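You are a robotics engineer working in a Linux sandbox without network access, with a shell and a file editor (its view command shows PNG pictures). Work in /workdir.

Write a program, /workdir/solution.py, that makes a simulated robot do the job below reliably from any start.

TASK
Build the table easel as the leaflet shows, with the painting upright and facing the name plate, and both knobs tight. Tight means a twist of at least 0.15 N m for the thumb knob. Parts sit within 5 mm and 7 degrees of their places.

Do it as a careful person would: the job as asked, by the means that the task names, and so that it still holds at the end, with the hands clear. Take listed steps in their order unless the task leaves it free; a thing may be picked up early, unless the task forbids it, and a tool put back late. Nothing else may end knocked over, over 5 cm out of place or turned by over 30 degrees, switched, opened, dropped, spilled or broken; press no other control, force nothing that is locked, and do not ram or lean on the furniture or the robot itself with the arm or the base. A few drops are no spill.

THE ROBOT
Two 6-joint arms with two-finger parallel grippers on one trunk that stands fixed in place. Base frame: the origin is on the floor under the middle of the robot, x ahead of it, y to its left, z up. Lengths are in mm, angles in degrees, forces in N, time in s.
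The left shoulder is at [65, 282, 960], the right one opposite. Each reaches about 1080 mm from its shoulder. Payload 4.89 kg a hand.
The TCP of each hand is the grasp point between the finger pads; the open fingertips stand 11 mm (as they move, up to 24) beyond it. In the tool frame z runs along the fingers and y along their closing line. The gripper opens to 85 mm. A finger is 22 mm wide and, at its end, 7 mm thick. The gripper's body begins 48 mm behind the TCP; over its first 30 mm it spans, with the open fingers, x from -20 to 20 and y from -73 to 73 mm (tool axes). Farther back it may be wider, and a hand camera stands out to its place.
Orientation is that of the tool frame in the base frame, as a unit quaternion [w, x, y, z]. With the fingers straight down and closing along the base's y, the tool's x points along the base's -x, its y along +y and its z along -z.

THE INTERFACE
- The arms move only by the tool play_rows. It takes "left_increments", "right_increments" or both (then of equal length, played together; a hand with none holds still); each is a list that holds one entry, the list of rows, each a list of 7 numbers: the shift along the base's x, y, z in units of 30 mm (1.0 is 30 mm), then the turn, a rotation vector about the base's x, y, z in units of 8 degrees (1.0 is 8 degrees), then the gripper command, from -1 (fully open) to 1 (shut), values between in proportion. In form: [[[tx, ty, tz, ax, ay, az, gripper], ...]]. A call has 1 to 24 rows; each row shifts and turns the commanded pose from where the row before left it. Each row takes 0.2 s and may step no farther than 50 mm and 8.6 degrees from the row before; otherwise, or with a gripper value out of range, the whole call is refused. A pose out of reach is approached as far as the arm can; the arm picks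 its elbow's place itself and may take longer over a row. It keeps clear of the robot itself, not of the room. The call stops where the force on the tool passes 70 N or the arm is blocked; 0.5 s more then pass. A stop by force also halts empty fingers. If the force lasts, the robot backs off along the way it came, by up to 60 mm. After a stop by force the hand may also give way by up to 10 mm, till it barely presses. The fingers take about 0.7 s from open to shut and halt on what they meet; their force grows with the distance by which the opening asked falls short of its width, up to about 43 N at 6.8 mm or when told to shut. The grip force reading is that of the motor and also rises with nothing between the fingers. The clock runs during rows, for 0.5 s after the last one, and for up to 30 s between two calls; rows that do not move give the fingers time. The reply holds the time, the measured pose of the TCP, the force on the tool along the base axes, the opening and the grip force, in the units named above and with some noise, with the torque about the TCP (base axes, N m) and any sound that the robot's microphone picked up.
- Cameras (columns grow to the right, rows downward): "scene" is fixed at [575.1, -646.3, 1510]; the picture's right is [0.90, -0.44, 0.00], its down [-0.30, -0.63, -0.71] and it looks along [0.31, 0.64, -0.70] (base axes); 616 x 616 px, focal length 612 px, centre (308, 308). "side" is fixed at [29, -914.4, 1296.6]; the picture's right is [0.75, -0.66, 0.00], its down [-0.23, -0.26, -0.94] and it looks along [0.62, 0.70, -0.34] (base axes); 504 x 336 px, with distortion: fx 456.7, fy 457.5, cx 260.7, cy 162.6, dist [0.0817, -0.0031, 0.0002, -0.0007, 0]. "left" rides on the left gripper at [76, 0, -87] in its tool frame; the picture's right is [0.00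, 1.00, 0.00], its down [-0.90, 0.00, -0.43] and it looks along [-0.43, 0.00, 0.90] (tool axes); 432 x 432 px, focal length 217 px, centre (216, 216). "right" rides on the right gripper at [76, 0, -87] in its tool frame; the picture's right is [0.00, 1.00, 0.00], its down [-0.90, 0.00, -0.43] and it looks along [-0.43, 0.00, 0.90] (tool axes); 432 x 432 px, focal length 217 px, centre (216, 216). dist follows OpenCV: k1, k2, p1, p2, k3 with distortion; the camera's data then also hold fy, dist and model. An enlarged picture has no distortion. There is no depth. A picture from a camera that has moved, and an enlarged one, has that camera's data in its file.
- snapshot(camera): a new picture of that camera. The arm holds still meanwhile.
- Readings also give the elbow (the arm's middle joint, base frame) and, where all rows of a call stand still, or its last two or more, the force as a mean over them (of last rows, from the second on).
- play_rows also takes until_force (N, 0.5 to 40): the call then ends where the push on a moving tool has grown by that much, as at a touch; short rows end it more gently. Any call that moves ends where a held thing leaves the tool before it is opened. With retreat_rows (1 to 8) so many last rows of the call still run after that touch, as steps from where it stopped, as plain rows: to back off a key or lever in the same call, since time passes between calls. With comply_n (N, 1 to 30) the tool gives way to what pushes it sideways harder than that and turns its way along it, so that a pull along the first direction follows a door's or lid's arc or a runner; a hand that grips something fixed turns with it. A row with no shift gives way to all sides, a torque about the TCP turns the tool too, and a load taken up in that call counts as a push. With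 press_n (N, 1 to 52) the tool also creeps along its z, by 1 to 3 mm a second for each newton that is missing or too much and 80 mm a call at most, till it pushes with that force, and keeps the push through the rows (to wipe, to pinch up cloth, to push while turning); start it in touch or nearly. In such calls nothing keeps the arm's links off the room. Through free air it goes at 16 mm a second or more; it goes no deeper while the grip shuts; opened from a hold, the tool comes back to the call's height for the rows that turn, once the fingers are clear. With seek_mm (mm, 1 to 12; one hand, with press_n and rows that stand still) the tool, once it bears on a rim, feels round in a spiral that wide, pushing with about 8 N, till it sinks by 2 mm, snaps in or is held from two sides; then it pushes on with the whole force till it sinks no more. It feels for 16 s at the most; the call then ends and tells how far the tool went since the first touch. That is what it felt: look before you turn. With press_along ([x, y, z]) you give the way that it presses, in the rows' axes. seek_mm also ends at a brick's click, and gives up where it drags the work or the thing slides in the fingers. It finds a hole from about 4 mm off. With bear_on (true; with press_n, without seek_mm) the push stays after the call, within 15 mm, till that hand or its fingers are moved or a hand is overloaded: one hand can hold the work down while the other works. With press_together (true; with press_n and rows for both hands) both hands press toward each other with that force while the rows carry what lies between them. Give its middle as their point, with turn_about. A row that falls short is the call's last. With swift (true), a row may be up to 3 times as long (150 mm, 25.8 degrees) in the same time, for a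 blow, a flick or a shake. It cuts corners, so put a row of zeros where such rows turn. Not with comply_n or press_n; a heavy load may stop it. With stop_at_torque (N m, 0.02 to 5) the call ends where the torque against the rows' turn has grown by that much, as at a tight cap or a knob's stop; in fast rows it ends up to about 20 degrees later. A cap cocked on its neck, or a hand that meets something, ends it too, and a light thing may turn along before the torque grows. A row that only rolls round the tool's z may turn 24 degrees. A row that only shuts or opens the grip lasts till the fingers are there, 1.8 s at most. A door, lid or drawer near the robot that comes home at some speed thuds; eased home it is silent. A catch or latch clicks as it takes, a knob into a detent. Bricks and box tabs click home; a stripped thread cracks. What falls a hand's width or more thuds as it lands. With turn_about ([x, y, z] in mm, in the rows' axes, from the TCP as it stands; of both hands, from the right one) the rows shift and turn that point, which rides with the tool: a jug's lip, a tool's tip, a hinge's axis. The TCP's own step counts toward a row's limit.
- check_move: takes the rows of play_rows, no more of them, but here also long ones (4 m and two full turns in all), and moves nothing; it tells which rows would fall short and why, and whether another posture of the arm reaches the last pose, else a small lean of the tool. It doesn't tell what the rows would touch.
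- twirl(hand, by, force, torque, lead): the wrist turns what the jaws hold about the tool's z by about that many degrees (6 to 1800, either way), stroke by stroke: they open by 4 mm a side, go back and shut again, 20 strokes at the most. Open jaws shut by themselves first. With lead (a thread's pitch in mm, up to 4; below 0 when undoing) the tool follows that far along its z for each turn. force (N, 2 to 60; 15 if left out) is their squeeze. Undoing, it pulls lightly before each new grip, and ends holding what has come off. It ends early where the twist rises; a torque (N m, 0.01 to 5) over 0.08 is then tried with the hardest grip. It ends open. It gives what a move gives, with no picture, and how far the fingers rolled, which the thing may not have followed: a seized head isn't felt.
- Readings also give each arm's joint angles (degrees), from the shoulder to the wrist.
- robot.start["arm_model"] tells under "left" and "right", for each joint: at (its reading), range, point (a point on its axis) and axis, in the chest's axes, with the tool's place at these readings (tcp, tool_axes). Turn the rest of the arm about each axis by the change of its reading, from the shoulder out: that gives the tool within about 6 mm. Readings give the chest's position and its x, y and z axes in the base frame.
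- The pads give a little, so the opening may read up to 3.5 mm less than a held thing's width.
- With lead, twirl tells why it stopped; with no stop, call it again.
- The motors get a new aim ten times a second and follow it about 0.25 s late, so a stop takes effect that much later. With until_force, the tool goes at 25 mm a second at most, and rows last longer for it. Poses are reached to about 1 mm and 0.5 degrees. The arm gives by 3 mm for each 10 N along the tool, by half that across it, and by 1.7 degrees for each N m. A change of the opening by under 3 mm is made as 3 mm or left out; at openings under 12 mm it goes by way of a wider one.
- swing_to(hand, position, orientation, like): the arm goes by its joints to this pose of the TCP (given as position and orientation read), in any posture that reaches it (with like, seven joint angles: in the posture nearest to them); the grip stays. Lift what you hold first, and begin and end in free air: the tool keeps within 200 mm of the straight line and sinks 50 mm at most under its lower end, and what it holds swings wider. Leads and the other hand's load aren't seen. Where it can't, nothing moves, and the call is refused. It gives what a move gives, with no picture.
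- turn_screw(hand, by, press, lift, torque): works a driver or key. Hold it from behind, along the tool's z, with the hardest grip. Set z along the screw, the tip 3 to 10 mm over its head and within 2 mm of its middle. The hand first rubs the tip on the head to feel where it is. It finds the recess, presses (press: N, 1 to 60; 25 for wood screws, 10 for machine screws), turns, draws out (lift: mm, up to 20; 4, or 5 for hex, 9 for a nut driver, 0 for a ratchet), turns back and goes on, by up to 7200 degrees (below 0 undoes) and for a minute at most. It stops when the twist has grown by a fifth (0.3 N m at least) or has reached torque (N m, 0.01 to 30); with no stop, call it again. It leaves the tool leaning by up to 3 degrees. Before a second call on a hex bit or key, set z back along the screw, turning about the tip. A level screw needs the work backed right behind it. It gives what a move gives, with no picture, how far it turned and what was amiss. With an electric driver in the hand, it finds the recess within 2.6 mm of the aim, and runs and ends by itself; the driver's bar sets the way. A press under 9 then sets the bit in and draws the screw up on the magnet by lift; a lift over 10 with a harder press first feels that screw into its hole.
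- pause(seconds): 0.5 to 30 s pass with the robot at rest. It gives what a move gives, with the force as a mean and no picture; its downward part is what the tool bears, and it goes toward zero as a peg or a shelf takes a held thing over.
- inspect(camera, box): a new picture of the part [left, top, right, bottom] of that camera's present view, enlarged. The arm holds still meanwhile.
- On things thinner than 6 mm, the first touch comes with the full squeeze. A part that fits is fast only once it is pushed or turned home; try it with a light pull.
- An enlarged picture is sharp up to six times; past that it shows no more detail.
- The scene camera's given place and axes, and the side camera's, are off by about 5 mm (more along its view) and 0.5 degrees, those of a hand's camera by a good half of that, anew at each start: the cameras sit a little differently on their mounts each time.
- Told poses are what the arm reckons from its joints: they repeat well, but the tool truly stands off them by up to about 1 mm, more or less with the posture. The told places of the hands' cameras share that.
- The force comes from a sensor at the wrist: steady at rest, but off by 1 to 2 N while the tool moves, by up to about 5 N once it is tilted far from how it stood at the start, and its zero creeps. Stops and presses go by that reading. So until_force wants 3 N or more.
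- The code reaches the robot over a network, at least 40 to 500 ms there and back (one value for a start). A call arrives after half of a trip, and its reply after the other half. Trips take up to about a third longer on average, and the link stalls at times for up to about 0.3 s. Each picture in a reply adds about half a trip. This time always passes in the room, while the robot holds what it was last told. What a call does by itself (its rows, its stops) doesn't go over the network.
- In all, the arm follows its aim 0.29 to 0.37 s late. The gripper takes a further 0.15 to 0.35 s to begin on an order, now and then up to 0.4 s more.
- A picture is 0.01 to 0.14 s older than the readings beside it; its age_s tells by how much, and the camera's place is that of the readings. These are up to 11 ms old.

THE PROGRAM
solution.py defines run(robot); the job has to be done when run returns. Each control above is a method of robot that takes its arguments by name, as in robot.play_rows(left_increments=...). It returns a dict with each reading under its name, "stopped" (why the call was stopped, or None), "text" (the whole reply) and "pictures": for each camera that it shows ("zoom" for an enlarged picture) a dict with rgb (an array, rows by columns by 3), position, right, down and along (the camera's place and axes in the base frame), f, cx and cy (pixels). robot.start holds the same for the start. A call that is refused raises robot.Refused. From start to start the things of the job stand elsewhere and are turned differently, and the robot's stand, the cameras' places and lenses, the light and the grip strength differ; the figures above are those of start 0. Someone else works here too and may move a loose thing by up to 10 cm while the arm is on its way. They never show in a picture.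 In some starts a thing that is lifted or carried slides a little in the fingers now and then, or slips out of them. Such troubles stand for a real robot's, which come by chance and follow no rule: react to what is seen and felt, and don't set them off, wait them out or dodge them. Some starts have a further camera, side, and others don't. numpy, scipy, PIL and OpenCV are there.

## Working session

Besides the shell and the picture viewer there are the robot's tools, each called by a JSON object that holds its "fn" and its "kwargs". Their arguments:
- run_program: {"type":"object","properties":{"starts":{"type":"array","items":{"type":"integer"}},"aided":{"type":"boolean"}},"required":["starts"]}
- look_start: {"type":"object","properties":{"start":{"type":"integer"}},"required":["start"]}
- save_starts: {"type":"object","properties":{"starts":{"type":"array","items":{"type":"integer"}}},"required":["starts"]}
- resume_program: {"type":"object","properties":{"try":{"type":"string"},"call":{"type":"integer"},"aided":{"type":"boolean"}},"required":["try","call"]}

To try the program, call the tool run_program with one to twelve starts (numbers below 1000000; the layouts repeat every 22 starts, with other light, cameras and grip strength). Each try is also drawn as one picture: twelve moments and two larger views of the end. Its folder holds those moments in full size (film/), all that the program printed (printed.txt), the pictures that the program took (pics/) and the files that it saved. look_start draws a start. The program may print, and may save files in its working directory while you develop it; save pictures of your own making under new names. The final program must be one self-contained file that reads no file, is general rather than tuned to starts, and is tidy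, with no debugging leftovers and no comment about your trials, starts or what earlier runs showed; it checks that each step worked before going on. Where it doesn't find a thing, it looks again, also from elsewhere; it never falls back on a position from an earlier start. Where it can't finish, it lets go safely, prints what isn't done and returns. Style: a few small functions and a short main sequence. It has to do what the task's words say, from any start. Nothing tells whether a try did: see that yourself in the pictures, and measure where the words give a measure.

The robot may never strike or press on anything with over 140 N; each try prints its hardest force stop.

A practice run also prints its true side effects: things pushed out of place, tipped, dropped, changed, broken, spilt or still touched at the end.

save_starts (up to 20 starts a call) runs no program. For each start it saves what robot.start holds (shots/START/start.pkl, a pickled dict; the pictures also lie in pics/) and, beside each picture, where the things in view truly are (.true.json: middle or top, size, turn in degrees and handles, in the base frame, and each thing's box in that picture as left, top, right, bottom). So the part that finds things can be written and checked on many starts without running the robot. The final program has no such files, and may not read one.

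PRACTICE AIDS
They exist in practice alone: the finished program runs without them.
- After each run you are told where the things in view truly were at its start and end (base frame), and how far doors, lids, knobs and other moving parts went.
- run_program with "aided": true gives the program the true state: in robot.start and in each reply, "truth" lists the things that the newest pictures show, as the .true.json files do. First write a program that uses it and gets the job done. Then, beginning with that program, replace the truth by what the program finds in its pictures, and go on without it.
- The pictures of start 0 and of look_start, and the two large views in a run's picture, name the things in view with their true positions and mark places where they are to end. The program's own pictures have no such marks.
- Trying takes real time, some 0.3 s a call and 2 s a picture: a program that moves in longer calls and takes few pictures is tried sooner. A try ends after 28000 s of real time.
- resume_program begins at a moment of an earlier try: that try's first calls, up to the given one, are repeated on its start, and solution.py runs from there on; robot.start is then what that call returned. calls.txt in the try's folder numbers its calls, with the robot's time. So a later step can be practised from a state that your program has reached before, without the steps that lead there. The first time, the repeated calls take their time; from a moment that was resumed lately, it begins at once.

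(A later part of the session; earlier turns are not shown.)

```bash
cd /workdir/dev; cat d_plan.py
```

```text
# ---------------------------------------------------------------- planning

SOCKET = 6.0                             # the sockets' floor above the table
# The leaflet's steps in order: each part's seat in the base's frame.
SEATS = {
    'post 1': (SPAN, POST_LINE, SOCKET), 'post 2': (-SPAN, POST_LINE, SOCKET),
    'collar 1': (SPAN, POST_LINE, 30), 'collar 2': (-SPAN, POST_LINE, 30),
    'ledge': (0, POST_LINE, 50),
    'painting': (0, POST_LINE, 56),
    'bar': (0, POST_LINE, 137),
    'rail': (0, POST_LINE, SOCKET + SHOULDER),
    'knob 1': (SPAN, POST_LINE, SOCKET + SHOULDER + 12), 'knob 2': (-SPAN, POST_LINE, SOCKET + SHOULDER + 12),
    'crest': (0, POST_LINE, SOCKET + SHOULDER + 3),
    'plate': (0, SLOT_LINE, 20),
}
# Heights above the table at which a part's underside is clear of everything that it goes onto.
ENTRY = {'post': 30, 'painting': 68, 'crest': SOCKET + SHOULDER + 12, 'plate': 30}
ENTRY.update(dict.fromkeys(('collar', 'ledge', 'bar', 'rail', 'knob'), SOCKET + 186))
# Turns about z under which a part looks the same.
ALIKE = {'post': (0, 90, 180, 270), 'collar': (0, 90, 180, 270), 'knob': range(0, 360, 30),
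         'ledge': (0, 180), 'bar': (0, 180), 'rail': (0, 180), 'crest': (0, 180)}
FLAT = ('collar', 'knob', 'ledge', 'bar', 'rail')
LIFT = 30.0


class Grip:
    """Where the tool stands in a part's frame, the width that it holds, and how awkward that is."""

    def __init__(self, point, yaw, lean, width, depth=None, floor=2.5, cost=0.0):
        s, c = abs(np.sin(np.radians(lean))), np.cos(np.radians(lean))
        if depth is None:                # as deep as the floor allows
            depth = (point[2] - floor - 11 * s) / c
        self.T = tool(point, yaw, lean) @ shift(z=depth - fingertip(width))
        self.lean, self.width, self.open = lean, width, min(width + 18, 85)
        self.cost = cost + abs(lean) / 10


def bar_grips(width, height):
    return [Grip((x, 0, height / 2), yaw, lean, width, cost=abs(x) / 20)
            for x in (0, -20, 20, -45, 45) for yaw in (0, 180) for lean in (0, 15, 30, -15, -30)]


def hole_grips(kind, y, hole):
    """Grips for dragging: a corner of one finger in a square hole, the other finger outside."""
    half, grips = SIZE[kind] / 2, []
    for end, lean in product((1, -1), (25, 35, 42)):
        s, c = np.sin(np.radians(lean)), np.cos(np.radians(lean))
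        for out, wall in ((end * X, half[0] - SPAN), (Y, half[1] - y), (-Y, half[1] + y)):
            width = wall - hole / 2
            for ahead in (np.cross(out, Z), np.cross(Z, out)):
                corner = ((end * SPAN, y, 2 * half[2] + 1.2 - hole * s * c) + out * (wall - width / 2)
                          + ahead * hole * (s * s - 0.5))
                yaw = np.degrees(np.arctan2(ahead[1], ahead[0]))
                grips.append(Grip(corner + 11 * (c * ahead + s * Z), yaw, lean, width, 0, cost=40 / width))
                grips[-1].open = width + 8
    return grips


GRIPS = {
    'post': [Grip((0, 0, SHOULDER - 18), yaw, lean, 14, 14) for yaw in ALIKE['post'] for lean in (0, 15, 30, 40)],
    'collar': [Grip((0, 0, 12), yaw, lean, 28) for yaw in ALIKE['collar'] for lean in (0, 20, 35, 42, -35, -42)],
    'knob': [Grip((0, 0, 11), yaw, lean, 26, floor=4 - abs(lean) / 25) for yaw in ALIKE['knob'] for lean in (0, 20, 38, -35)],
    'ledge': bar_grips(42, 18), 'bar': bar_grips(28, 16), 'rail': bar_grips(26, 12),
    'painting': [Grip((x, 0, 77), yaw, lean, 6, 13, cost=abs(x) / 20)
                 for x in (0, -30, 30) for yaw in (0, 180) for lean in (0, 15, 30)],
    'crest': [Grip((0, 0, 42), yaw, lean, 12, 12) for yaw in (0, 180) for lean in (0, 15, 30, 40)]
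    + [Grip((0, 0, 36), yaw, lean, 50, 10, cost=6) for yaw in (90, 270) for lean in (0, 25)],
    'plate': [Grip((0, 0, 25), 90, lean, 70, floor=13) for lean in (15, 22, 30, 40)]
    + [Grip((0, 0, 25), 270, -36, 70, floor=13)],
}
DRAGS = {'base': hole_grips('base', POST_LINE, 15), 'ledge': hole_grips('ledge', 0, 15.4),
         'bar': hole_grips('bar', 0, 15.4)}


# Points at which a fallen part may be pinched.
PINCHES = {kind: [(x, 0, SIZE[kind][2] / 2) for x in (0, -35, 35, -65, 65)] for kind in ('ledge', 'bar', 'rail')}
PINCHES |= {'post': [(0, 0, z) for z in (155, 140, 120, 90, 55, 20)], 'collar': [(0, 0, 10)], 'knob': [(0, 0, 11)],
            'crest': [(0, 0, 36)], 'plate': [(0, 0, 20)], 'painting': list(product((0, -54, 54), [0], (79, 45, 11)))}
# Turns that lay a part on the table in ways that it keeps, the most useful first.
RESTS = dict.fromkeys(FLAT, (0 * X, 90 * Y, -90 * Y, 90 * X, -90 * X, 180 * X))
RESTS |= {'post': RESTS['bar'][1:5], 'crest': (90 * X, -90 * X), 'plate': (0 * X, -90 * X, 90 * X, 180 * X),
          'painting': RESTS['bar'][:3]}
PAD = np.array([(x, 0, -z) for x, z in product(range(-10, 11, 2), range(1, 28, 2)) if abs(x) < z + 8])


@cache
def pinches(kind):
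    """Tool poses in a part's frame, from all round it, each with the width that it holds."""
    poses, middle = [], Z * SIZE[kind][2] / 2
    for axis, frame in enumerate((turn(90 * Z), np.eye(4), turn(90 * X))):
        width = SIZE[kind][axis]
        for point, yaw, lean in product(PINCHES[kind] if width < 76 else [], (0, 180), range(0, 360, 15)):
            centre = np.where(np.arange(3) == axis, middle, point)
            poses.append((shift(*centre) @ frame @ tool((0, 0, 0), yaw, lean) @ shift(z=11 - fingertip(width)), width))
    return poses


def free_grips(kind, places):
    """Grips that suit a part in each of these places (pose, solids), as deep as what bears it allows."""
    body, margin = Solids([Part(kind, np.eye(4))]), min(2.2, SIZE[kind].min() / 5)
    for T, width in pinches(kind):
        upward = [pose[2, :3] @ T[:3, 2] for pose, _ in places]
        if max(upward) > (0.05 if kind == 'painting' else -0.4):
            continue
        for pose, solids in places * 2:
            T = inv(pose) @ over(pose @ T, max(0, margin - solids.clearance(placed(pose @ T, gripper(width)))))
        pads = [carry(T, PAD + (0, side * (width / 2 - 1.5), fingertip(width))) for side in (1, -1)]
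        cover = 4 * min((body.distance(pad) < 0).sum() for pad in pads)
        balls = np.vstack([placed(inv(pose) @ over(pose @ T, up), gripper(width + 4))
                           for (pose, _), up in product(places, (0, 12, 24))])
        if cover > 15 and (body.distance(balls[:, :3]) > balls[:, 3] + 1).all():
            cost = 300 / cover + norm(T[:3, 3] - Z * SIZE[kind][2] / 2) / 25 + sum(12 * (1 + u) ** 2 for u in upward)
            grip = Grip((0, 0, 0), 0, 0, width, 0, cost=cost + 10)
            grip.T = T
            yield grip


def strain(hand, poses, solids, opening):
    """How awkward these tool poses are for the arm; infinite if out of reach or in collision."""
    angles = [joints(hand.side, T) for T in poses]
    if any(q is None for q in angles):
        return np.inf
    room = min(hand.room(T, solids, opening) for T in poses)
    elbow, roll = np.degrees(min(q[2] for q in angles)), np.degrees(max(abs(q[5]) for q in angles))
    return np.inf if room < 2 else max(0, 35 - elbow) / 5 + (roll / 110) ** 3 + max(0, 6 - room)


def plan_carry(cell, part, goal, rise, before, after, seating=True):
    """The best (cost, hand, grip, goal) to lift a part from among 'before' and lower it among 'after'.

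    Without 'before', only the setting down is planned.
    """
    plain = not before or (upright(part.T) and upright(goal))
    best, grips = (np.inf, None, None, None), GRIPS[part.kind] if plain else []
    if not (seating and (plain or part.kind in FLAT)):
        grips = [*grips, *free_grips(part.kind, [(part.T, before), (goal, after)])]
    for grip, hand in product(grips, cell.hands):
        if grip.cost >= best[0] or (seating and part.kind == 'knob' and grip.lean):
            continue
        cost = grip.cost
        if before:
            cost += strain(hand, [over(part.T @ grip.T, z) for z in (0, LIFT)], before, grip.open)
        for yaw in ALIKE.get(part.kind, (0,)) if seating and before else (0,):
            if cost < best[0]:
                end = goal @ turn(yaw * Z)
                poses = [shift(z=z) @ end @ grip.T for z in np.linspace(0, rise, int(rise / 35) + 2)]
                total = cost + strain(hand, poses, after, min(grip.width + 8, 85))
                best = min(best, (total, hand, grip, end), key=lambda option: option[0])
    return best


def plan_seating(cell, name, site, away=(), source=None):
    """plan_carry for a step, with the easel built up to it on this site and some parts away."""
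    part, done = cell.parts[name], list(SEATS)[:list(SEATS).index(name)]
    built = [Part('base', site)] + [Part(cell.parts[n].kind, site @ shift(*SEATS[n])) for n in done]
    solids = Solids(built + cell.others(part, *away, *(cell.parts[n] for n in done + ['base'])))
    rise = ENTRY[part.kind] - SEATS[name][2] + 22
    source = source or (None if part in away else part)
    return plan_carry(cell, source or part, site @ shift(*SEATS[name]), rise, source and solids, solids)


def plan_drag(cell, part, goal, away=()):
    """The best (cost, hand, grip) to drag a part to the goal by one of its holes."""
    path, solids = [part.T] + line(part.T, goal, 30, 10), cell.solids(but=[part, *away])
    path += [shift(z=15) @ part.T, shift(z=15) @ goal]
    options = [(grip.cost + strain(hand, [T @ grip.T for T in path], solids, grip.open), hand, grip)
               for grip, hand in product(DRAGS[part.kind], cell.hands)]
    return min([(np.inf, None, None)] + options, key=lambda option: option[0])


def sweep(part, goal):
    """The room that a part takes on its way to the goal."""
    return Solids([Part(part.kind, T) for T in [part.T] + line(part.T, goal, 20, 8)])


def reach(point):
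    """How far a point lies from the nearer shoulder."""
    return np.hypot(point[0] - 60, abs(point[1]) - 420)


def on_table(cell, points, margin):
    return ((points[..., :2] > cell.table[0] + margin) & (points[..., :2] < cell.table[1] - margin)).all()


def choose_site(cell):
    """Where both arms can work on the base, and the parts that have to make way for it."""
    base, options = cell.parts['base'], []
    others = cell.others(base)
    outlines = [part.points() for part in others]
    spots = [shift(x, y, TABLE) @ turn((heading(base.T) + yaw) * Z)
             for x, y, yaw in product(range(660, 841, 20), range(-160, 161, 20), range(-90, 91, 15))]
    for site in [base.T] + spots:
        posts = carry(site, [SEATS['post 1'], SEATS['post 2']])
        left, right = (norm(posts[:, :2] - (60, y), axis=1) for y in (420, -420))
        stretch = max(left.mean(), right.mean(), np.minimum(left, right).max())
        if stretch > 870 or not on_table(cell, Part('base', site).points(), 8):
            continue
        swept = sweep(base, site)
        tower = Solids([Part('rail', site @ shift(y=POST_LINE))])
        away = [part for part, outline in zip(others, outlines) if swept.distance(outline).min() < 10
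                or (part.kind in FLAT and tower.distance(part.at()[None])[0] < 70)]
        if all(part.kind in FLAT for part in away):
            d, r = gap(base.T, site)
            cost = 10 * len(away) + norm(d) / 50 + norm(r) / 30 + max(0, max(stretch, right.max()) - 830) / 8
            options.append((cost, site, away))
    best, tried = (np.inf, None, None), 0
    for cost, site, away in sorted(options, key=lambda option: option[0]):
        if site is not base.T:
            cost += plan_drag(cell, base, site, away)[0]
        for name in ('plate', 'knob 1', 'knob 2', 'painting', 'crest', *list(SEATS)[:5], 'bar', 'rail'):
            if cost < best[0]:
                step = plan_seating(cell, name, site, away)[0]
                if np.isinf(step) and cell.parts[name].kind in FLAT:
                    step = 10 + plan_seating(cell, name, site, [*away, cell.parts[name]])[0]
                cost += step * 0.5
        best = min(best, (cost, site, away), key=lambda option: option[0])
        tried += np.isfinite(best[0])
        if tried >= 12:
            break
    if best[1] is None:
        raise Trouble('there is no place for the base within reach of both arms')
    return best[1:]


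def resting(kind, way):
    """A part turned this way and laid on the table's plane, with its middle over the origin."""
    part = Part(kind, turn(way))
    return shift(*-part.middle()[:2], TABLE - part.points()[:, 2].min()) @ part.T


def free_spots(cell, part, lane, rest):
    """A part at places on the table, nearest first, that are free and off the lane."""
    taken, here = cell.solids(but=[part]), part.middle()
    pitch, margin, yaws = (25, 24, range(0, 360, 30)) if upright(rest) else (60, 45, range(0, 360, 45))
    if part.kind == 'knob' and upright(rest) and upright(part.T):
        yaws = (heading(part.T),)
    spots = [(np.hypot(x - here[0], y - here[1]) + abs((yaw - heading(part.T) + 180) % 360 - 180) / 2, x, y, yaw)
             for x, y, yaw in product(range(600, 976, pitch), range(-650, 651, pitch), yaws)]
    for _, x, y, yaw in sorted(spots):
        spot = Part(part.kind, shift(x, y) @ turn(yaw * Z) @ rest)
        if reach((x, y)) < 940 and on_table(cell, spot.points(), margin):
            if min(taken.distance(spot.points()).min(), lane.distance(spot.points()).min()) > margin:
                yield spot


def can_turn(cell, part, rest, solids):
    """Whether a hand can take the part so as to lay it down in this way."""
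    grips = free_grips(part.kind, [(part.T, solids), (rest, Solids([]))])
    return any(strain(hand, [part.T @ grip.T], solids, grip.open) < np.inf for grip in grips for hand in cell.hands)


def plan_relocation(cell, name, site, lane):
    """The (spot, hand, grip) that brings a part nearest to being seated; no hand means a drag, no spot a slide."""
    part, solids = cell.parts[name], cell.solids(but=[cell.parts[name]])
    outlines = np.vstack([other.points() for other in cell.others(part)])
    rests = [resting(part.kind, way) for way in RESTS[part.kind]]
    rests = [rest for rest in rests if (upright(rest) and upright(part.T)) or can_turn(cell, part, rest, solids)]
    wishes = (lambda spot: upright(spot.T) and plan_seating(cell, name, site, source=spot)[0] < 9,
              lambda spot: plan_seating(cell, name, site, source=spot)[1],
              lambda spot: not upright(spot.T) and can_turn(cell, spot, resting(part.kind, 0 * X), solids),
              lambda spot: norm(spot.middle() - part.middle()) > 50 and norm(spot.middle()[:2] - (60, 0)) < 800)
    for wish, rest in product(wishes, rests):
        for spot in islice(filter(wish, free_spots(cell, part, lane, rest)), 150):
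            _, hand, grip, _ = plan_carry(cell, part, spot.T, LIFT, solids, solids, seating=False)
            if hand or (part.kind in DRAGS and upright(part.T) and upright(spot.T)
                        and sweep(part, spot.T).distance(outlines).min() > 8 and plan_drag(cell, part, spot.T)[1]):
                return spot.T, hand, grip
    return None, None, None


def presses(part):
    """Tool poses in a lying part's frame that set the fingertips on its top, each with its opening."""
    size, up = SIZE[part.kind], abs(part.T[2, :3]).argmax()
    along = np.where(np.arange(3) == up, 0, size).argmax()
    z, y = np.eye(3)[up] * np.sign(part.T[2, up]), np.eye(3)[along]
    face, opening = shift(*Z * size[2] / 2 + z * size[up] / 2), 80 if size[along] > 100 else 0
    face[:3, :3] = np.c_[np.cross(y, z), y, z]
    spots = ((0, 0), (5, 0), (-5, 0), (0, size[along] / 9), (0, -size[along] / 9))
    for spot, lean, yaw in product(spots, (0, 25, -25, 40), (0, 180, 90, 270)):
        if yaw % 180 == 0 or opening == 0 or part.kind == 'painting':
            spread = opening if yaw % 180 == 0 else 0.7 * opening
            yield face @ tool((*spot, abs(lean) / 8), yaw, lean) @ shift(z=-fingertip(spread)), spread


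def slide_left(cell, part, solids):
    """How far a part has yet to slide to be gripped: into the open, or if it is too wide over the table's edge."""
    points = part.points()
    if part.kind == 'painting' and points[:, 2].max() < TABLE + 9:
        askew = np.degrees(np.arccos(np.clip(-part.T[0, 2], -1, 1)))
        return max(0, abs(part.at(z=90)[0] - Solids.front + 32) - 4) + max(0, askew - 6)
    points[:, 2] = TABLE + 8
    inside = np.minimum(points[:, :2] - cell.table[0], cell.table[1] - points[:, :2]).min()
    return max(0, 24 - solids.distance(points).min()) + max(0, 10 - inside) + max(0, reach(part.middle()) - 860)


def slide_path(cell, part, solids):
    """Poses by which a part slides round the solids till no way is left; none if it is hemmed in."""
    room, middle = min(5, solids.distance(part.points()).min() - 0.5), part.middle()
    length = part.T[:3, SIZE[part.kind].argmax()]
    steps = 8 * turn(np.degrees(np.arctan2(length[1], length[0])) * Z)[:3, :2]
    turned = cache(lambda k: turn(6 * k * Z, middle) @ part.T)
    queue, seen = [(0, (0, 0, 0), 0, [part.T])], {(0, 0, 0)}
    while queue and len(seen) < 150000:
        rating, node, cost, path = heappop(queue)
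        if rating == cost > 0:
            return path
        for step in product((-1, 0, 1), repeat=3):
            if (near := tuple(np.add(node, step))) not in seen:
                seen.add(near)
                moved = Part(part.kind, shift(*steps @ near[:2]) @ turned(near[2]))
                if on_table(cell, here := moved.middle(), 8) and solids.distance(moved.points()).min() > room:
                    cramped = max(0, 100 - solids.distance(here[None] + 130 * Z)[0]) + max(0, reach(here) - 880)
                    total = cost + 3 * norm(step) + cramped / 5
                    heappush(queue, (total + 1.5 * slide_left(cell, moved, solids), near, total, path + [moved.T]))
    return []


def plan_slide(cell, part, path):
    """The (poses, hand, tool pose in the part's frame, opening) that slide a part farthest along a path."""
    solids = cell.solids(but=[part])
    options = [(list(takewhile(lambda T: hand.room(T @ press, solids, opening) > 3, path)), hand, press, opening)
               for (press, opening), hand in product(presses(part), cell.hands)]
    best = max(options, key=lambda option: len(option[0]))
    if len(best[0]) < 2:
        raise Trouble(f'the {part.kind} is out of reach')
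    return best
```

```bash
cd /workdir/dev; cat e_find.py e_lost.py
```

```text
# ---------------------------------------------------------------- finding the parts

PITCH = 2.5
GRID = np.stack(np.meshgrid(np.arange(530, 1180, PITCH), np.arange(-700, 700, PITCH), indexing='ij'), -1)
# Colours against the table's wood, as logarithms: red over green, blue over green, green.
COLOURS = {'base': (0.06, 0.12, -0.31), 'ledge': (-0.81, 0.34, 0.22), 'bar': (0.24, -0.14, 0.1),
           'rail': (0.02, 0.17, -0.19), 'collar': (-0.05, -0.39, 0.37), 'knob': (0.6, 0.17, -0.39),
           'post block': (0.04, -0.02, 0.25), 'panel block': (0.02, 0.0, 0.3)}
# Where parts stand in their blocks.
RACKS = {'post block': {'post 1': (55, 0, 6), 'post 2': (-55, 0, 6), 'crest': (0, 0, 17)},
         'panel block': {'painting': (0, 35, 6), 'plate': (0, -35, 8)}}


class Overhead:
    """The table as seen from straight above, put together from several views."""

    def __init__(self, views):
        self.views, self.weights, self.tints = views, [], []
        coarse = np.dstack([GRID[::4, ::4], np.full(GRID[::4, ::4].shape[:2], TABLE + 15)])
        for view in views:
            shown = view.shows(coarse.reshape(-1, 3)).reshape(coarse.shape[:2]).astype(np.uint8)
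            weight = cv2.erode(shown, None) * (400 / norm(coarse - view.eye[:3, 3], axis=2)) ** 4
            self.weights.append(cv2.resize(weight.astype(np.float32), GRID.shape[1::-1])[..., None])
            wood = (shown > 0) & (abs(coarse[..., :2] - (800, 0.7 * view.eye[1, 3])) < (160, 250)).all(2)
            self.tints.append(np.median(view.sample(view.project(coarse[wood])), axis=0))

    def photo(self, height):
        """The colours, in the terms of COLOURS, of what lies at this height."""
        points = np.dstack([GRID, np.full(GRID.shape[:2], TABLE + height)])
        logs = sum(2 * np.log(view.sample(view.project(points)) / tint) * weight
                   for view, weight, tint in zip(self.views, self.weights, self.tints)) / (sum(self.weights) + 1e-4)
        return logs @ np.float32([[1, 0, 0], [-1, -1, 1], [0, 1, 0]])


def mean_at(image, offsets):
    """For each cell of the grid, the image's mean at these offsets (mm) from it."""
    steps, (rows, columns) = np.rint(offsets[:, :2] / PITCH).astype(int) + 100, image.shape
    padded = np.pad(image, 100)
    return sum(padded[i:i + rows, j:j + columns] for i, j in steps) / len(steps)


def peaks(score, yaws, count):
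    """Poses on the table with the highest scores, well apart; score maps a turn to a grid of them."""
    scores = np.array([score(turn(yaw * Z)) for yaw in yaws])
    best = scores.max(0)
    for _ in range(count):
        i, j = np.unravel_index(best.argmax(), best.shape)
        yield best[i, j], shift(*GRID[i, j], TABLE) @ turn(yaws[scores[:, i, j].argmax()] * Z)
        best[norm(GRID - GRID[i, j], axis=2) < 15] = 0


def candidates(overhead, kind):
    """Poses at which a part's colour fills the outline of its top and ends there."""
    lx, ly, lz = SIZE[kind]
    photo, colour = overhead.photo(lz), np.float32(COLOURS[kind])
    spread = np.float32((0.08, 0.08, 0.25)) + 0.3 * abs(colour) * (1, 1, 0)
    likeness = cv2.GaussianBlur(np.exp(-0.5 * (((photo - colour) / spread) ** 2).sum(2)), None, 0.7)
    along = np.linspace(0.2, 0.8, 3)[:, None] if lx < 50 else np.linspace(0.06, 0.94, 12)[:, None]
    inner, outer = ([a + along * (b - a) for a, b in zip(ring, np.roll(ring, -1, 0))]
                    for ring in (oblong(lx + d, ly + d, 0) for d in (-10 if kind == 'knob' else -7, 7)))

    def score(R):
        steps = [mean_at(likeness, carry(R, a)) - mean_at(likeness, carry(R, b)) for a, b in zip(inner, outer)]
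        return np.prod(np.maximum(steps, 0.03), axis=0) ** 0.25

    return peaks(score, {'knob': (0,), 'collar': range(0, 90, 10)}.get(kind, range(0, 180, 3)), 18 if kind in RACKS else 4)


def find_leaflet(overhead):
    """The standing leaflet, known by the white of its foot."""
    photo = overhead.photo(0)
    white = ((photo[..., 1] > 0.15) & (photo[..., 2] > 0.15)).astype(np.float32)
    foot = np.array([(-90, y, 0) for y in np.linspace(-200, 200, 21)])
    before = np.r_[foot - 16 * X, [(-85, y, 0) for y in (-240, -225, 225, 240)]]
    score, T = next(peaks(lambda R: mean_at(white, carry(R, foot + 96 * X)) - mean_at(white, carry(R, before + 96 * X)),
                          range(-30, 31, 3), 1))
    return Part('leaflet', T @ shift(x=96)) if score > 0.4 else None


def table_extent(overhead, parts):
    """The table's two corners (x, y): from the parts outward, as far as wood is seen."""
    bare = (overhead.photo(0)[..., 1] > 0.1) | (sum(overhead.weights)[..., 0] < 1e-3)
    points = np.vstack([part.points() for part in parts if part.kind != 'leaflet'])
    xs, ys, low, high = GRID[:, 0, 0], GRID[0, :, 1], points.min(0), points.max(0)
    rows, columns = xs[bare[:, abs(ys) < 400].mean(1) > 0.7], ys[bare[abs(xs - 800) < 150].mean(0) > 0.7]
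    return np.array([(rows[rows < low[0]].max(initial=xs[0]), columns[columns < low[1]].max(initial=ys[0])),
                     (max(high[0], 1000), columns[columns > high[1]].min(initial=ys[-1]))])


def kind_of(name):
    return name.rstrip(' 12')


def best_group(overhead, name, riders, strays, others, last):
    """The likeliest part of this name with the riders that stand on it, or nothing; strays may have left it."""
    kind, views, taken, best = kind_of(name), overhead.views, Solids(others), (0, {})
    guesses = list(candidates(overhead, kind)) + ([(0.3, last.T)] if last and name not in SEATS else [])
    for (score, T), yaw in product(guesses, (0, 180) if name not in SEATS else (0,)):
        part = Part(kind, T @ turn(yaw * Z))
        if score < 0.12 or taken.distance(part.points()).min() < -5 or taken.distance(part.middle()[None])[0] < 3:
            continue
        group = {n: Part(kind_of(n), part.T @ shift(*at)) for n, at in riders.items()}
        quality = fit(part, views, others + list(group.values()), lying(part, 5, 4 if SIZE[kind][0] > 50 else 15, 1, 1), 1)
        group = {name: part} | {n: Part(kind_of(n), part.T @ shift(*at)) for n, at in riders.items()}
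        borne = [match(group[n], views, others + [p for p in group.values() if p is not group[n]]) for n in riders]
        merit = (quality + np.average(borne or [quality], weights=[0.2 if n in strays else 1 for n in riders] or None)) / 2
        if merit > 0.6:
            unmoved = last is not None and norm(part.at() - last.at()) < 12
            best = max(best, (merit + score / 2 + 0.3 * unmoved, group), key=lambda option: option[0])
    return best[1]


def identify(cell, overhead, strays=()):
    """Finds all parts anew, the strays last, and gives the names of the others that it misses."""
    leaflet, missing = find_leaflet(overhead), []
    found = {'leaflet': leaflet} if leaflet else {}
    names = ('base', 'ledge', 'bar', 'rail', *RACKS, 'collar 1', 'collar 2', 'knob 1', 'knob 2')
    for name in sorted(names, key=strays.__contains__):
        if name not in cell.seated:
            riders = {n: at for n, at in RACKS.get(name, SEATS if name == 'base' else {}).items()
                      if (n in cell.seated) == (name == 'base')}
            twins = [part for n, part in cell.parts.items() if n != name and part.kind == kind_of(name) and n not in strays]
            group = best_group(overhead, name, riders, strays, [*found.values(), *twins], cell.parts.get(name))
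            missing += [] if group or name in strays else [name]
            found.update(group)
    cell.parts.update(found)
    return missing


# ---------------------------------------------------------------- finding a part that has fallen

VOXEL, FIELD, LEVELS, WAYS = 3, 252, 36, 8   # the searched space: mm a cell, mm to either side, heights, edge directions


def ground_edges(view, ground, others):
    """How clear an edge of each direction is in the view, laid onto the table's plane; known edges left out."""
    pixels, known = view.project(ground), np.zeros(view.rgb.shape[:2], np.uint8)
    for part in others:
        known[tuple(np.rint(view.project(visible_edges(part, view, others)[0])).astype(int).T[::-1])] = 1
    known = cv2.remap(cv2.dilate(known, None, iterations=2), pixels.astype(np.float32), None, cv2.INTER_NEAREST)
    dx, dy = np.gradient(cv2.GaussianBlur(view.sample(pixels), None, 0.8), axis=(0, 1))
    xx, xy, yy = (cv2.GaussianBlur((a * b).sum(2), None, 1.0) for a, b in ((dx, dx), (dx, dy), (dy, dy)))
    angles = np.arange(WAYS) * 2 * np.pi / WAYS
    across = np.maximum([(yy - xx) * np.cos(a) - 2 * xy * np.sin(a) - 0.6 * (xx + yy) for a in angles], 0)
    return (255 * across / (across + 8 * np.median(xx + yy) + 4) * (1 - known)).astype(np.uint8)


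def strange_edges(views, centre, others):
    """Edges round a point that stand off the table and belong to no known part: [direction, height, x, y]."""
    steps, volume = np.arange(-FIELD, FIELD) + 0.5, []
    ground = centre + np.dstack([*np.meshgrid(steps, steps, indexing='ij'), np.zeros((2 * FIELD, 2 * FIELD))])
    maps = np.array([ground_edges(view, ground, others) for view in views])
    maps -= maps.min(0)
    for z in np.arange(LEVELS) * VOXEL:
        planes = []
        for view, edges in zip(views, maps):
            x, y, height = view.eye[:3, 3] - centre
            warp = np.c_[(1 - z / height) * np.eye(2), z / height * (np.array([y, x]) + FIELD)]
            planes.append([cv2.dilate(cv2.warpAffine(e, warp, e.shape), None)[1::VOXEL, 1::VOXEL] for e in edges])
        volume.append(np.sort(planes, axis=0)[(len(views) - 1) // 2])
    return maximum_filter(np.stack(volume, 1), (1, 3, 3, 3))


def attitude_steps(kind):
    """A turn that lays the part's length along x, and fine enough steps of roll, pitch and yaw (degrees)."""
    length = SIZE[kind].max()
    steps = (30, 10, 3) if length > 150 else (22.5, 15, 6) if length > 100 else (22.5, 22.5, 15)
    return turn((90 if kind == 'post' else 0) * Y), steps


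def rough_poses(kind, volume, centre):
    """Poses that lay a part's upper edges on the strange edges: the best level ones, and distinct leaning ones."""
    level, (roll, pitch, yaw) = attitude_steps(kind)
    samples, found = EDGES[kind][::max(4, len(EDGES[kind]) // 220)], []
    windows = sliding_window_view(np.pad(volume, ((0, 0), (0, 44), (0, 0), (0, 0))), (11, 86, 86), (1, 2, 3))
    steepest = 40 if yaw < 5 else 90
    for r, p in product(np.arange(0, 360, roll), np.arange(-steepest, steepest + 1, pitch)):
        T = turn(p * Y) @ turn(r * X) @ level @ shift(z=-SIZE[kind][2] / 2)
        T = shift(z=-carry(T, samples[:, :3])[:, 2].min()) @ T
        points, ways = carry(T, samples[:, :3]), samples[:, 3:6] @ T[:3, :3].T
        low, high = np.sort([samples[:, k:k + 3] @ T[2, :3] for k in (6, 9)], axis=0)
        upper = (high > 0.2) & ((low < 0.1) | (samples[:, 12] == 0)) & (abs(ways[:, 2]) < 0.8 * norm(ways, axis=1))
        upper &= ~Solids([Part(kind, T)]).hide(2000 * Z, points)
        for angle in np.arange(0, 360, yaw):
            R = turn(angle * Z)
            x, y, z = np.rint(carry(R, points[upper]) / VOXEL).astype(int).T
            way = np.rint((np.arctan2(ways[upper, 1], ways[upper, 0]) + np.radians(angle)) * WAYS / np.pi).astype(int) % WAYS
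            score = windows[way, z, x + 41, y + 41, ::2].sum(0, dtype=np.uint16)
            k, i, j = np.unravel_index(score.argmax(), score.shape)
            place = centre + VOXEL * np.array([i - 42.5, j - 42.5, 2 * k])
            found.append((int(score[k, i, j]) - 70 * len(x), shift(*place) @ R @ T))
    found.sort(key=lambda option: -option[0])
    level, leaning = {}, []
    for _, T in found:
        if abs(T[2, :3]).max() > 0.9999:
            level.setdefault(tuple(np.rint(T[2, :3])), T)
        elif len(leaning) < 10:
            box = carry(T, OUTLINE[kind][::5])
            leaning += [T] * all(Solids([Part(kind, old)]).distance(box).max() > 5 for old in leaning)
    return [*level.values(), *leaning]


def settle(part, views, others, scale):
    """Fits a part in all six freedoms, and gives the number of its visible edge points and their match."""
    level, steps = attitude_steps(part.kind)
    along = (part.T @ inv(level))[:3, 0]
    side = np.cross(Z + 0.01 * X, along) / norm(np.cross(Z + 0.01 * X, along))
    turns = [twist(axis=0.7 * scale * step * axis, about=part.middle())
             for step, axis in zip(steps, (along, side, np.cross(along, side)))]
    fit(part, views, others, [twist(5 * scale * e) for e in (X, Y, Z)] + turns, 2)
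    core = part.middle() + np.outer((-0.3, 0, 0.3), SIZE[part.kind].max() * along)
    solids = Solids(other for other in others if other.kind != 'post' or part.kind == 'post')
    if solids.distance(core).min() < -1 or part.points()[:, 2].min() < TABLE - 3.5:
        return 0, 0.0
    return sum(len(visible_edges(part, view, others)[0]) for view in views), match(part, views, others)


def blank_out(volume, centre, points):
    """Clears the strange edges round these points, at all heights."""
    for i, j in np.rint((points - centre)[:, :2] / VOXEL + FIELD / VOXEL).astype(int).clip(3):
        volume[:, :, i - 3:i + 4, j - 3:j + 4] = 0


def aligned(view, part, others):
    """The view shifted by the little that its camera's place is off, as judged by a part that it shows."""
    guess, view = copy(part), copy(view)
    fit(guess, [view], others, [twist(1.5 * view.eye[:3, k]) for k in (0, 1)], 1)
    view.eye = part.T @ inv(guess.T) @ view.eye
    return view


def painted(part, views, others):
    """How well the views show the painting's flowers, sun and soil where its pose has them; 0 from behind."""
    paint = np.array([(-42, -3, 54), (-9, -3, 42), (36, -3, 62), (0, -3, 12), (40, -3, 12)])
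    points, contrasts = carry(part.T, np.r_[paint, paint * (-1, 1, -1) + 90 * Z]), []
    for view in views:
        eye = view.eye[:3, 3]
        if (part.middle() - eye) @ part.T[:3, 1] > 0.15 * norm(part.middle() - eye):
            seen = (view.shows(points) & ~Solids(others).hide(eye, points)).reshape(2, -1).all(0)
            blue = np.log(view.sample(view.project(points))[:, 2]).reshape(2, -1)
            contrasts += list((blue[1] - blue[0])[seen])
    return np.median(contrasts) - 0.15 if contrasts else 0.0


def best_flip(part, views, others, expected):
    """Of the half turns of a part the one that the views bear out; in doubt the nearest to what is expected."""
    options = []
    for axis in (0 * X, 180 * X, 180 * Y, 180 * Z):
        flip = Part(part.kind, part.T @ turn(axis, Z * SIZE[part.kind][2] / 2))
        count, quality = settle(flip, views, others, 0.5)
        bonus = 0.012 * (flip.T * expected)[:3, :3].sum() + (painted(flip, views, others) if part.kind == 'painting' else 0)
        options.append((count * (quality - 0.28 + bonus), quality, flip))
    return max(options, key=lambda option: option[0])[1:]


def find_fallen(last, guesses, views, centre, others):
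    """A part as it lies near a point, in whatever pose; None if the views do not show it."""
    volume = strange_edges(views, centre, others)
    for _ in range(3):
        parts = [Part(last.kind, T) for T in guesses + rough_poses(last.kind, volume, centre)]
        merits = [count * (quality - 0.55) if count > 100 else -1e9
                  for count, quality in (settle(part, views, others, 1.0) for part in parts)]
        part = parts[np.argmax(merits)]
        trued = [aligned(view, part, others) for view in views]
        quality, part = best_flip(part, trued, others, last.T)
        if quality > 0.65 and sum(match(part, [view], others) > 0.6 for view in trued) > 1:
            return bedded(part, others)
        blank_out(volume, centre, np.vstack([part.points() for part in parts]))
    return None


def bedded(part, others):
    """The part laid level and onto what bears it, as far as that lies within the doubt of a fit."""
    kind, middle = part.kind, Z * SIZE[part.kind][2] / 2
    if kind in ('collar', 'rail') and part.T[2, 2] < 0:
        part.T = part.T @ turn(180 * X, middle)
    if kind == 'knob' and abs(part.T[2, 2]) < 0.99:
        part.T = part.T @ turn(-np.degrees(np.arctan2(*part.T[2, :2])) * Z)
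    axis = abs(part.T[2, :3]).argmax()
    level = Part(kind, turn(np.degrees(np.cross(part.T[:3, axis], Z)) / part.T[2, axis], part.middle()) @ part.T)
    if norm(level.points() - part.points(), axis=1).max() < 2.2:
        part = level
    tops = [other.points()[:, 2].max() for other in others if Solids([other]).distance(part.points()).min() < 4]
    drop = min(part.points()[:, 2].min() - np.array([TABLE, *tops]), key=abs)
    return Part(kind, shift(z=-drop * (abs(drop) < 2.5)) @ part.T)
```

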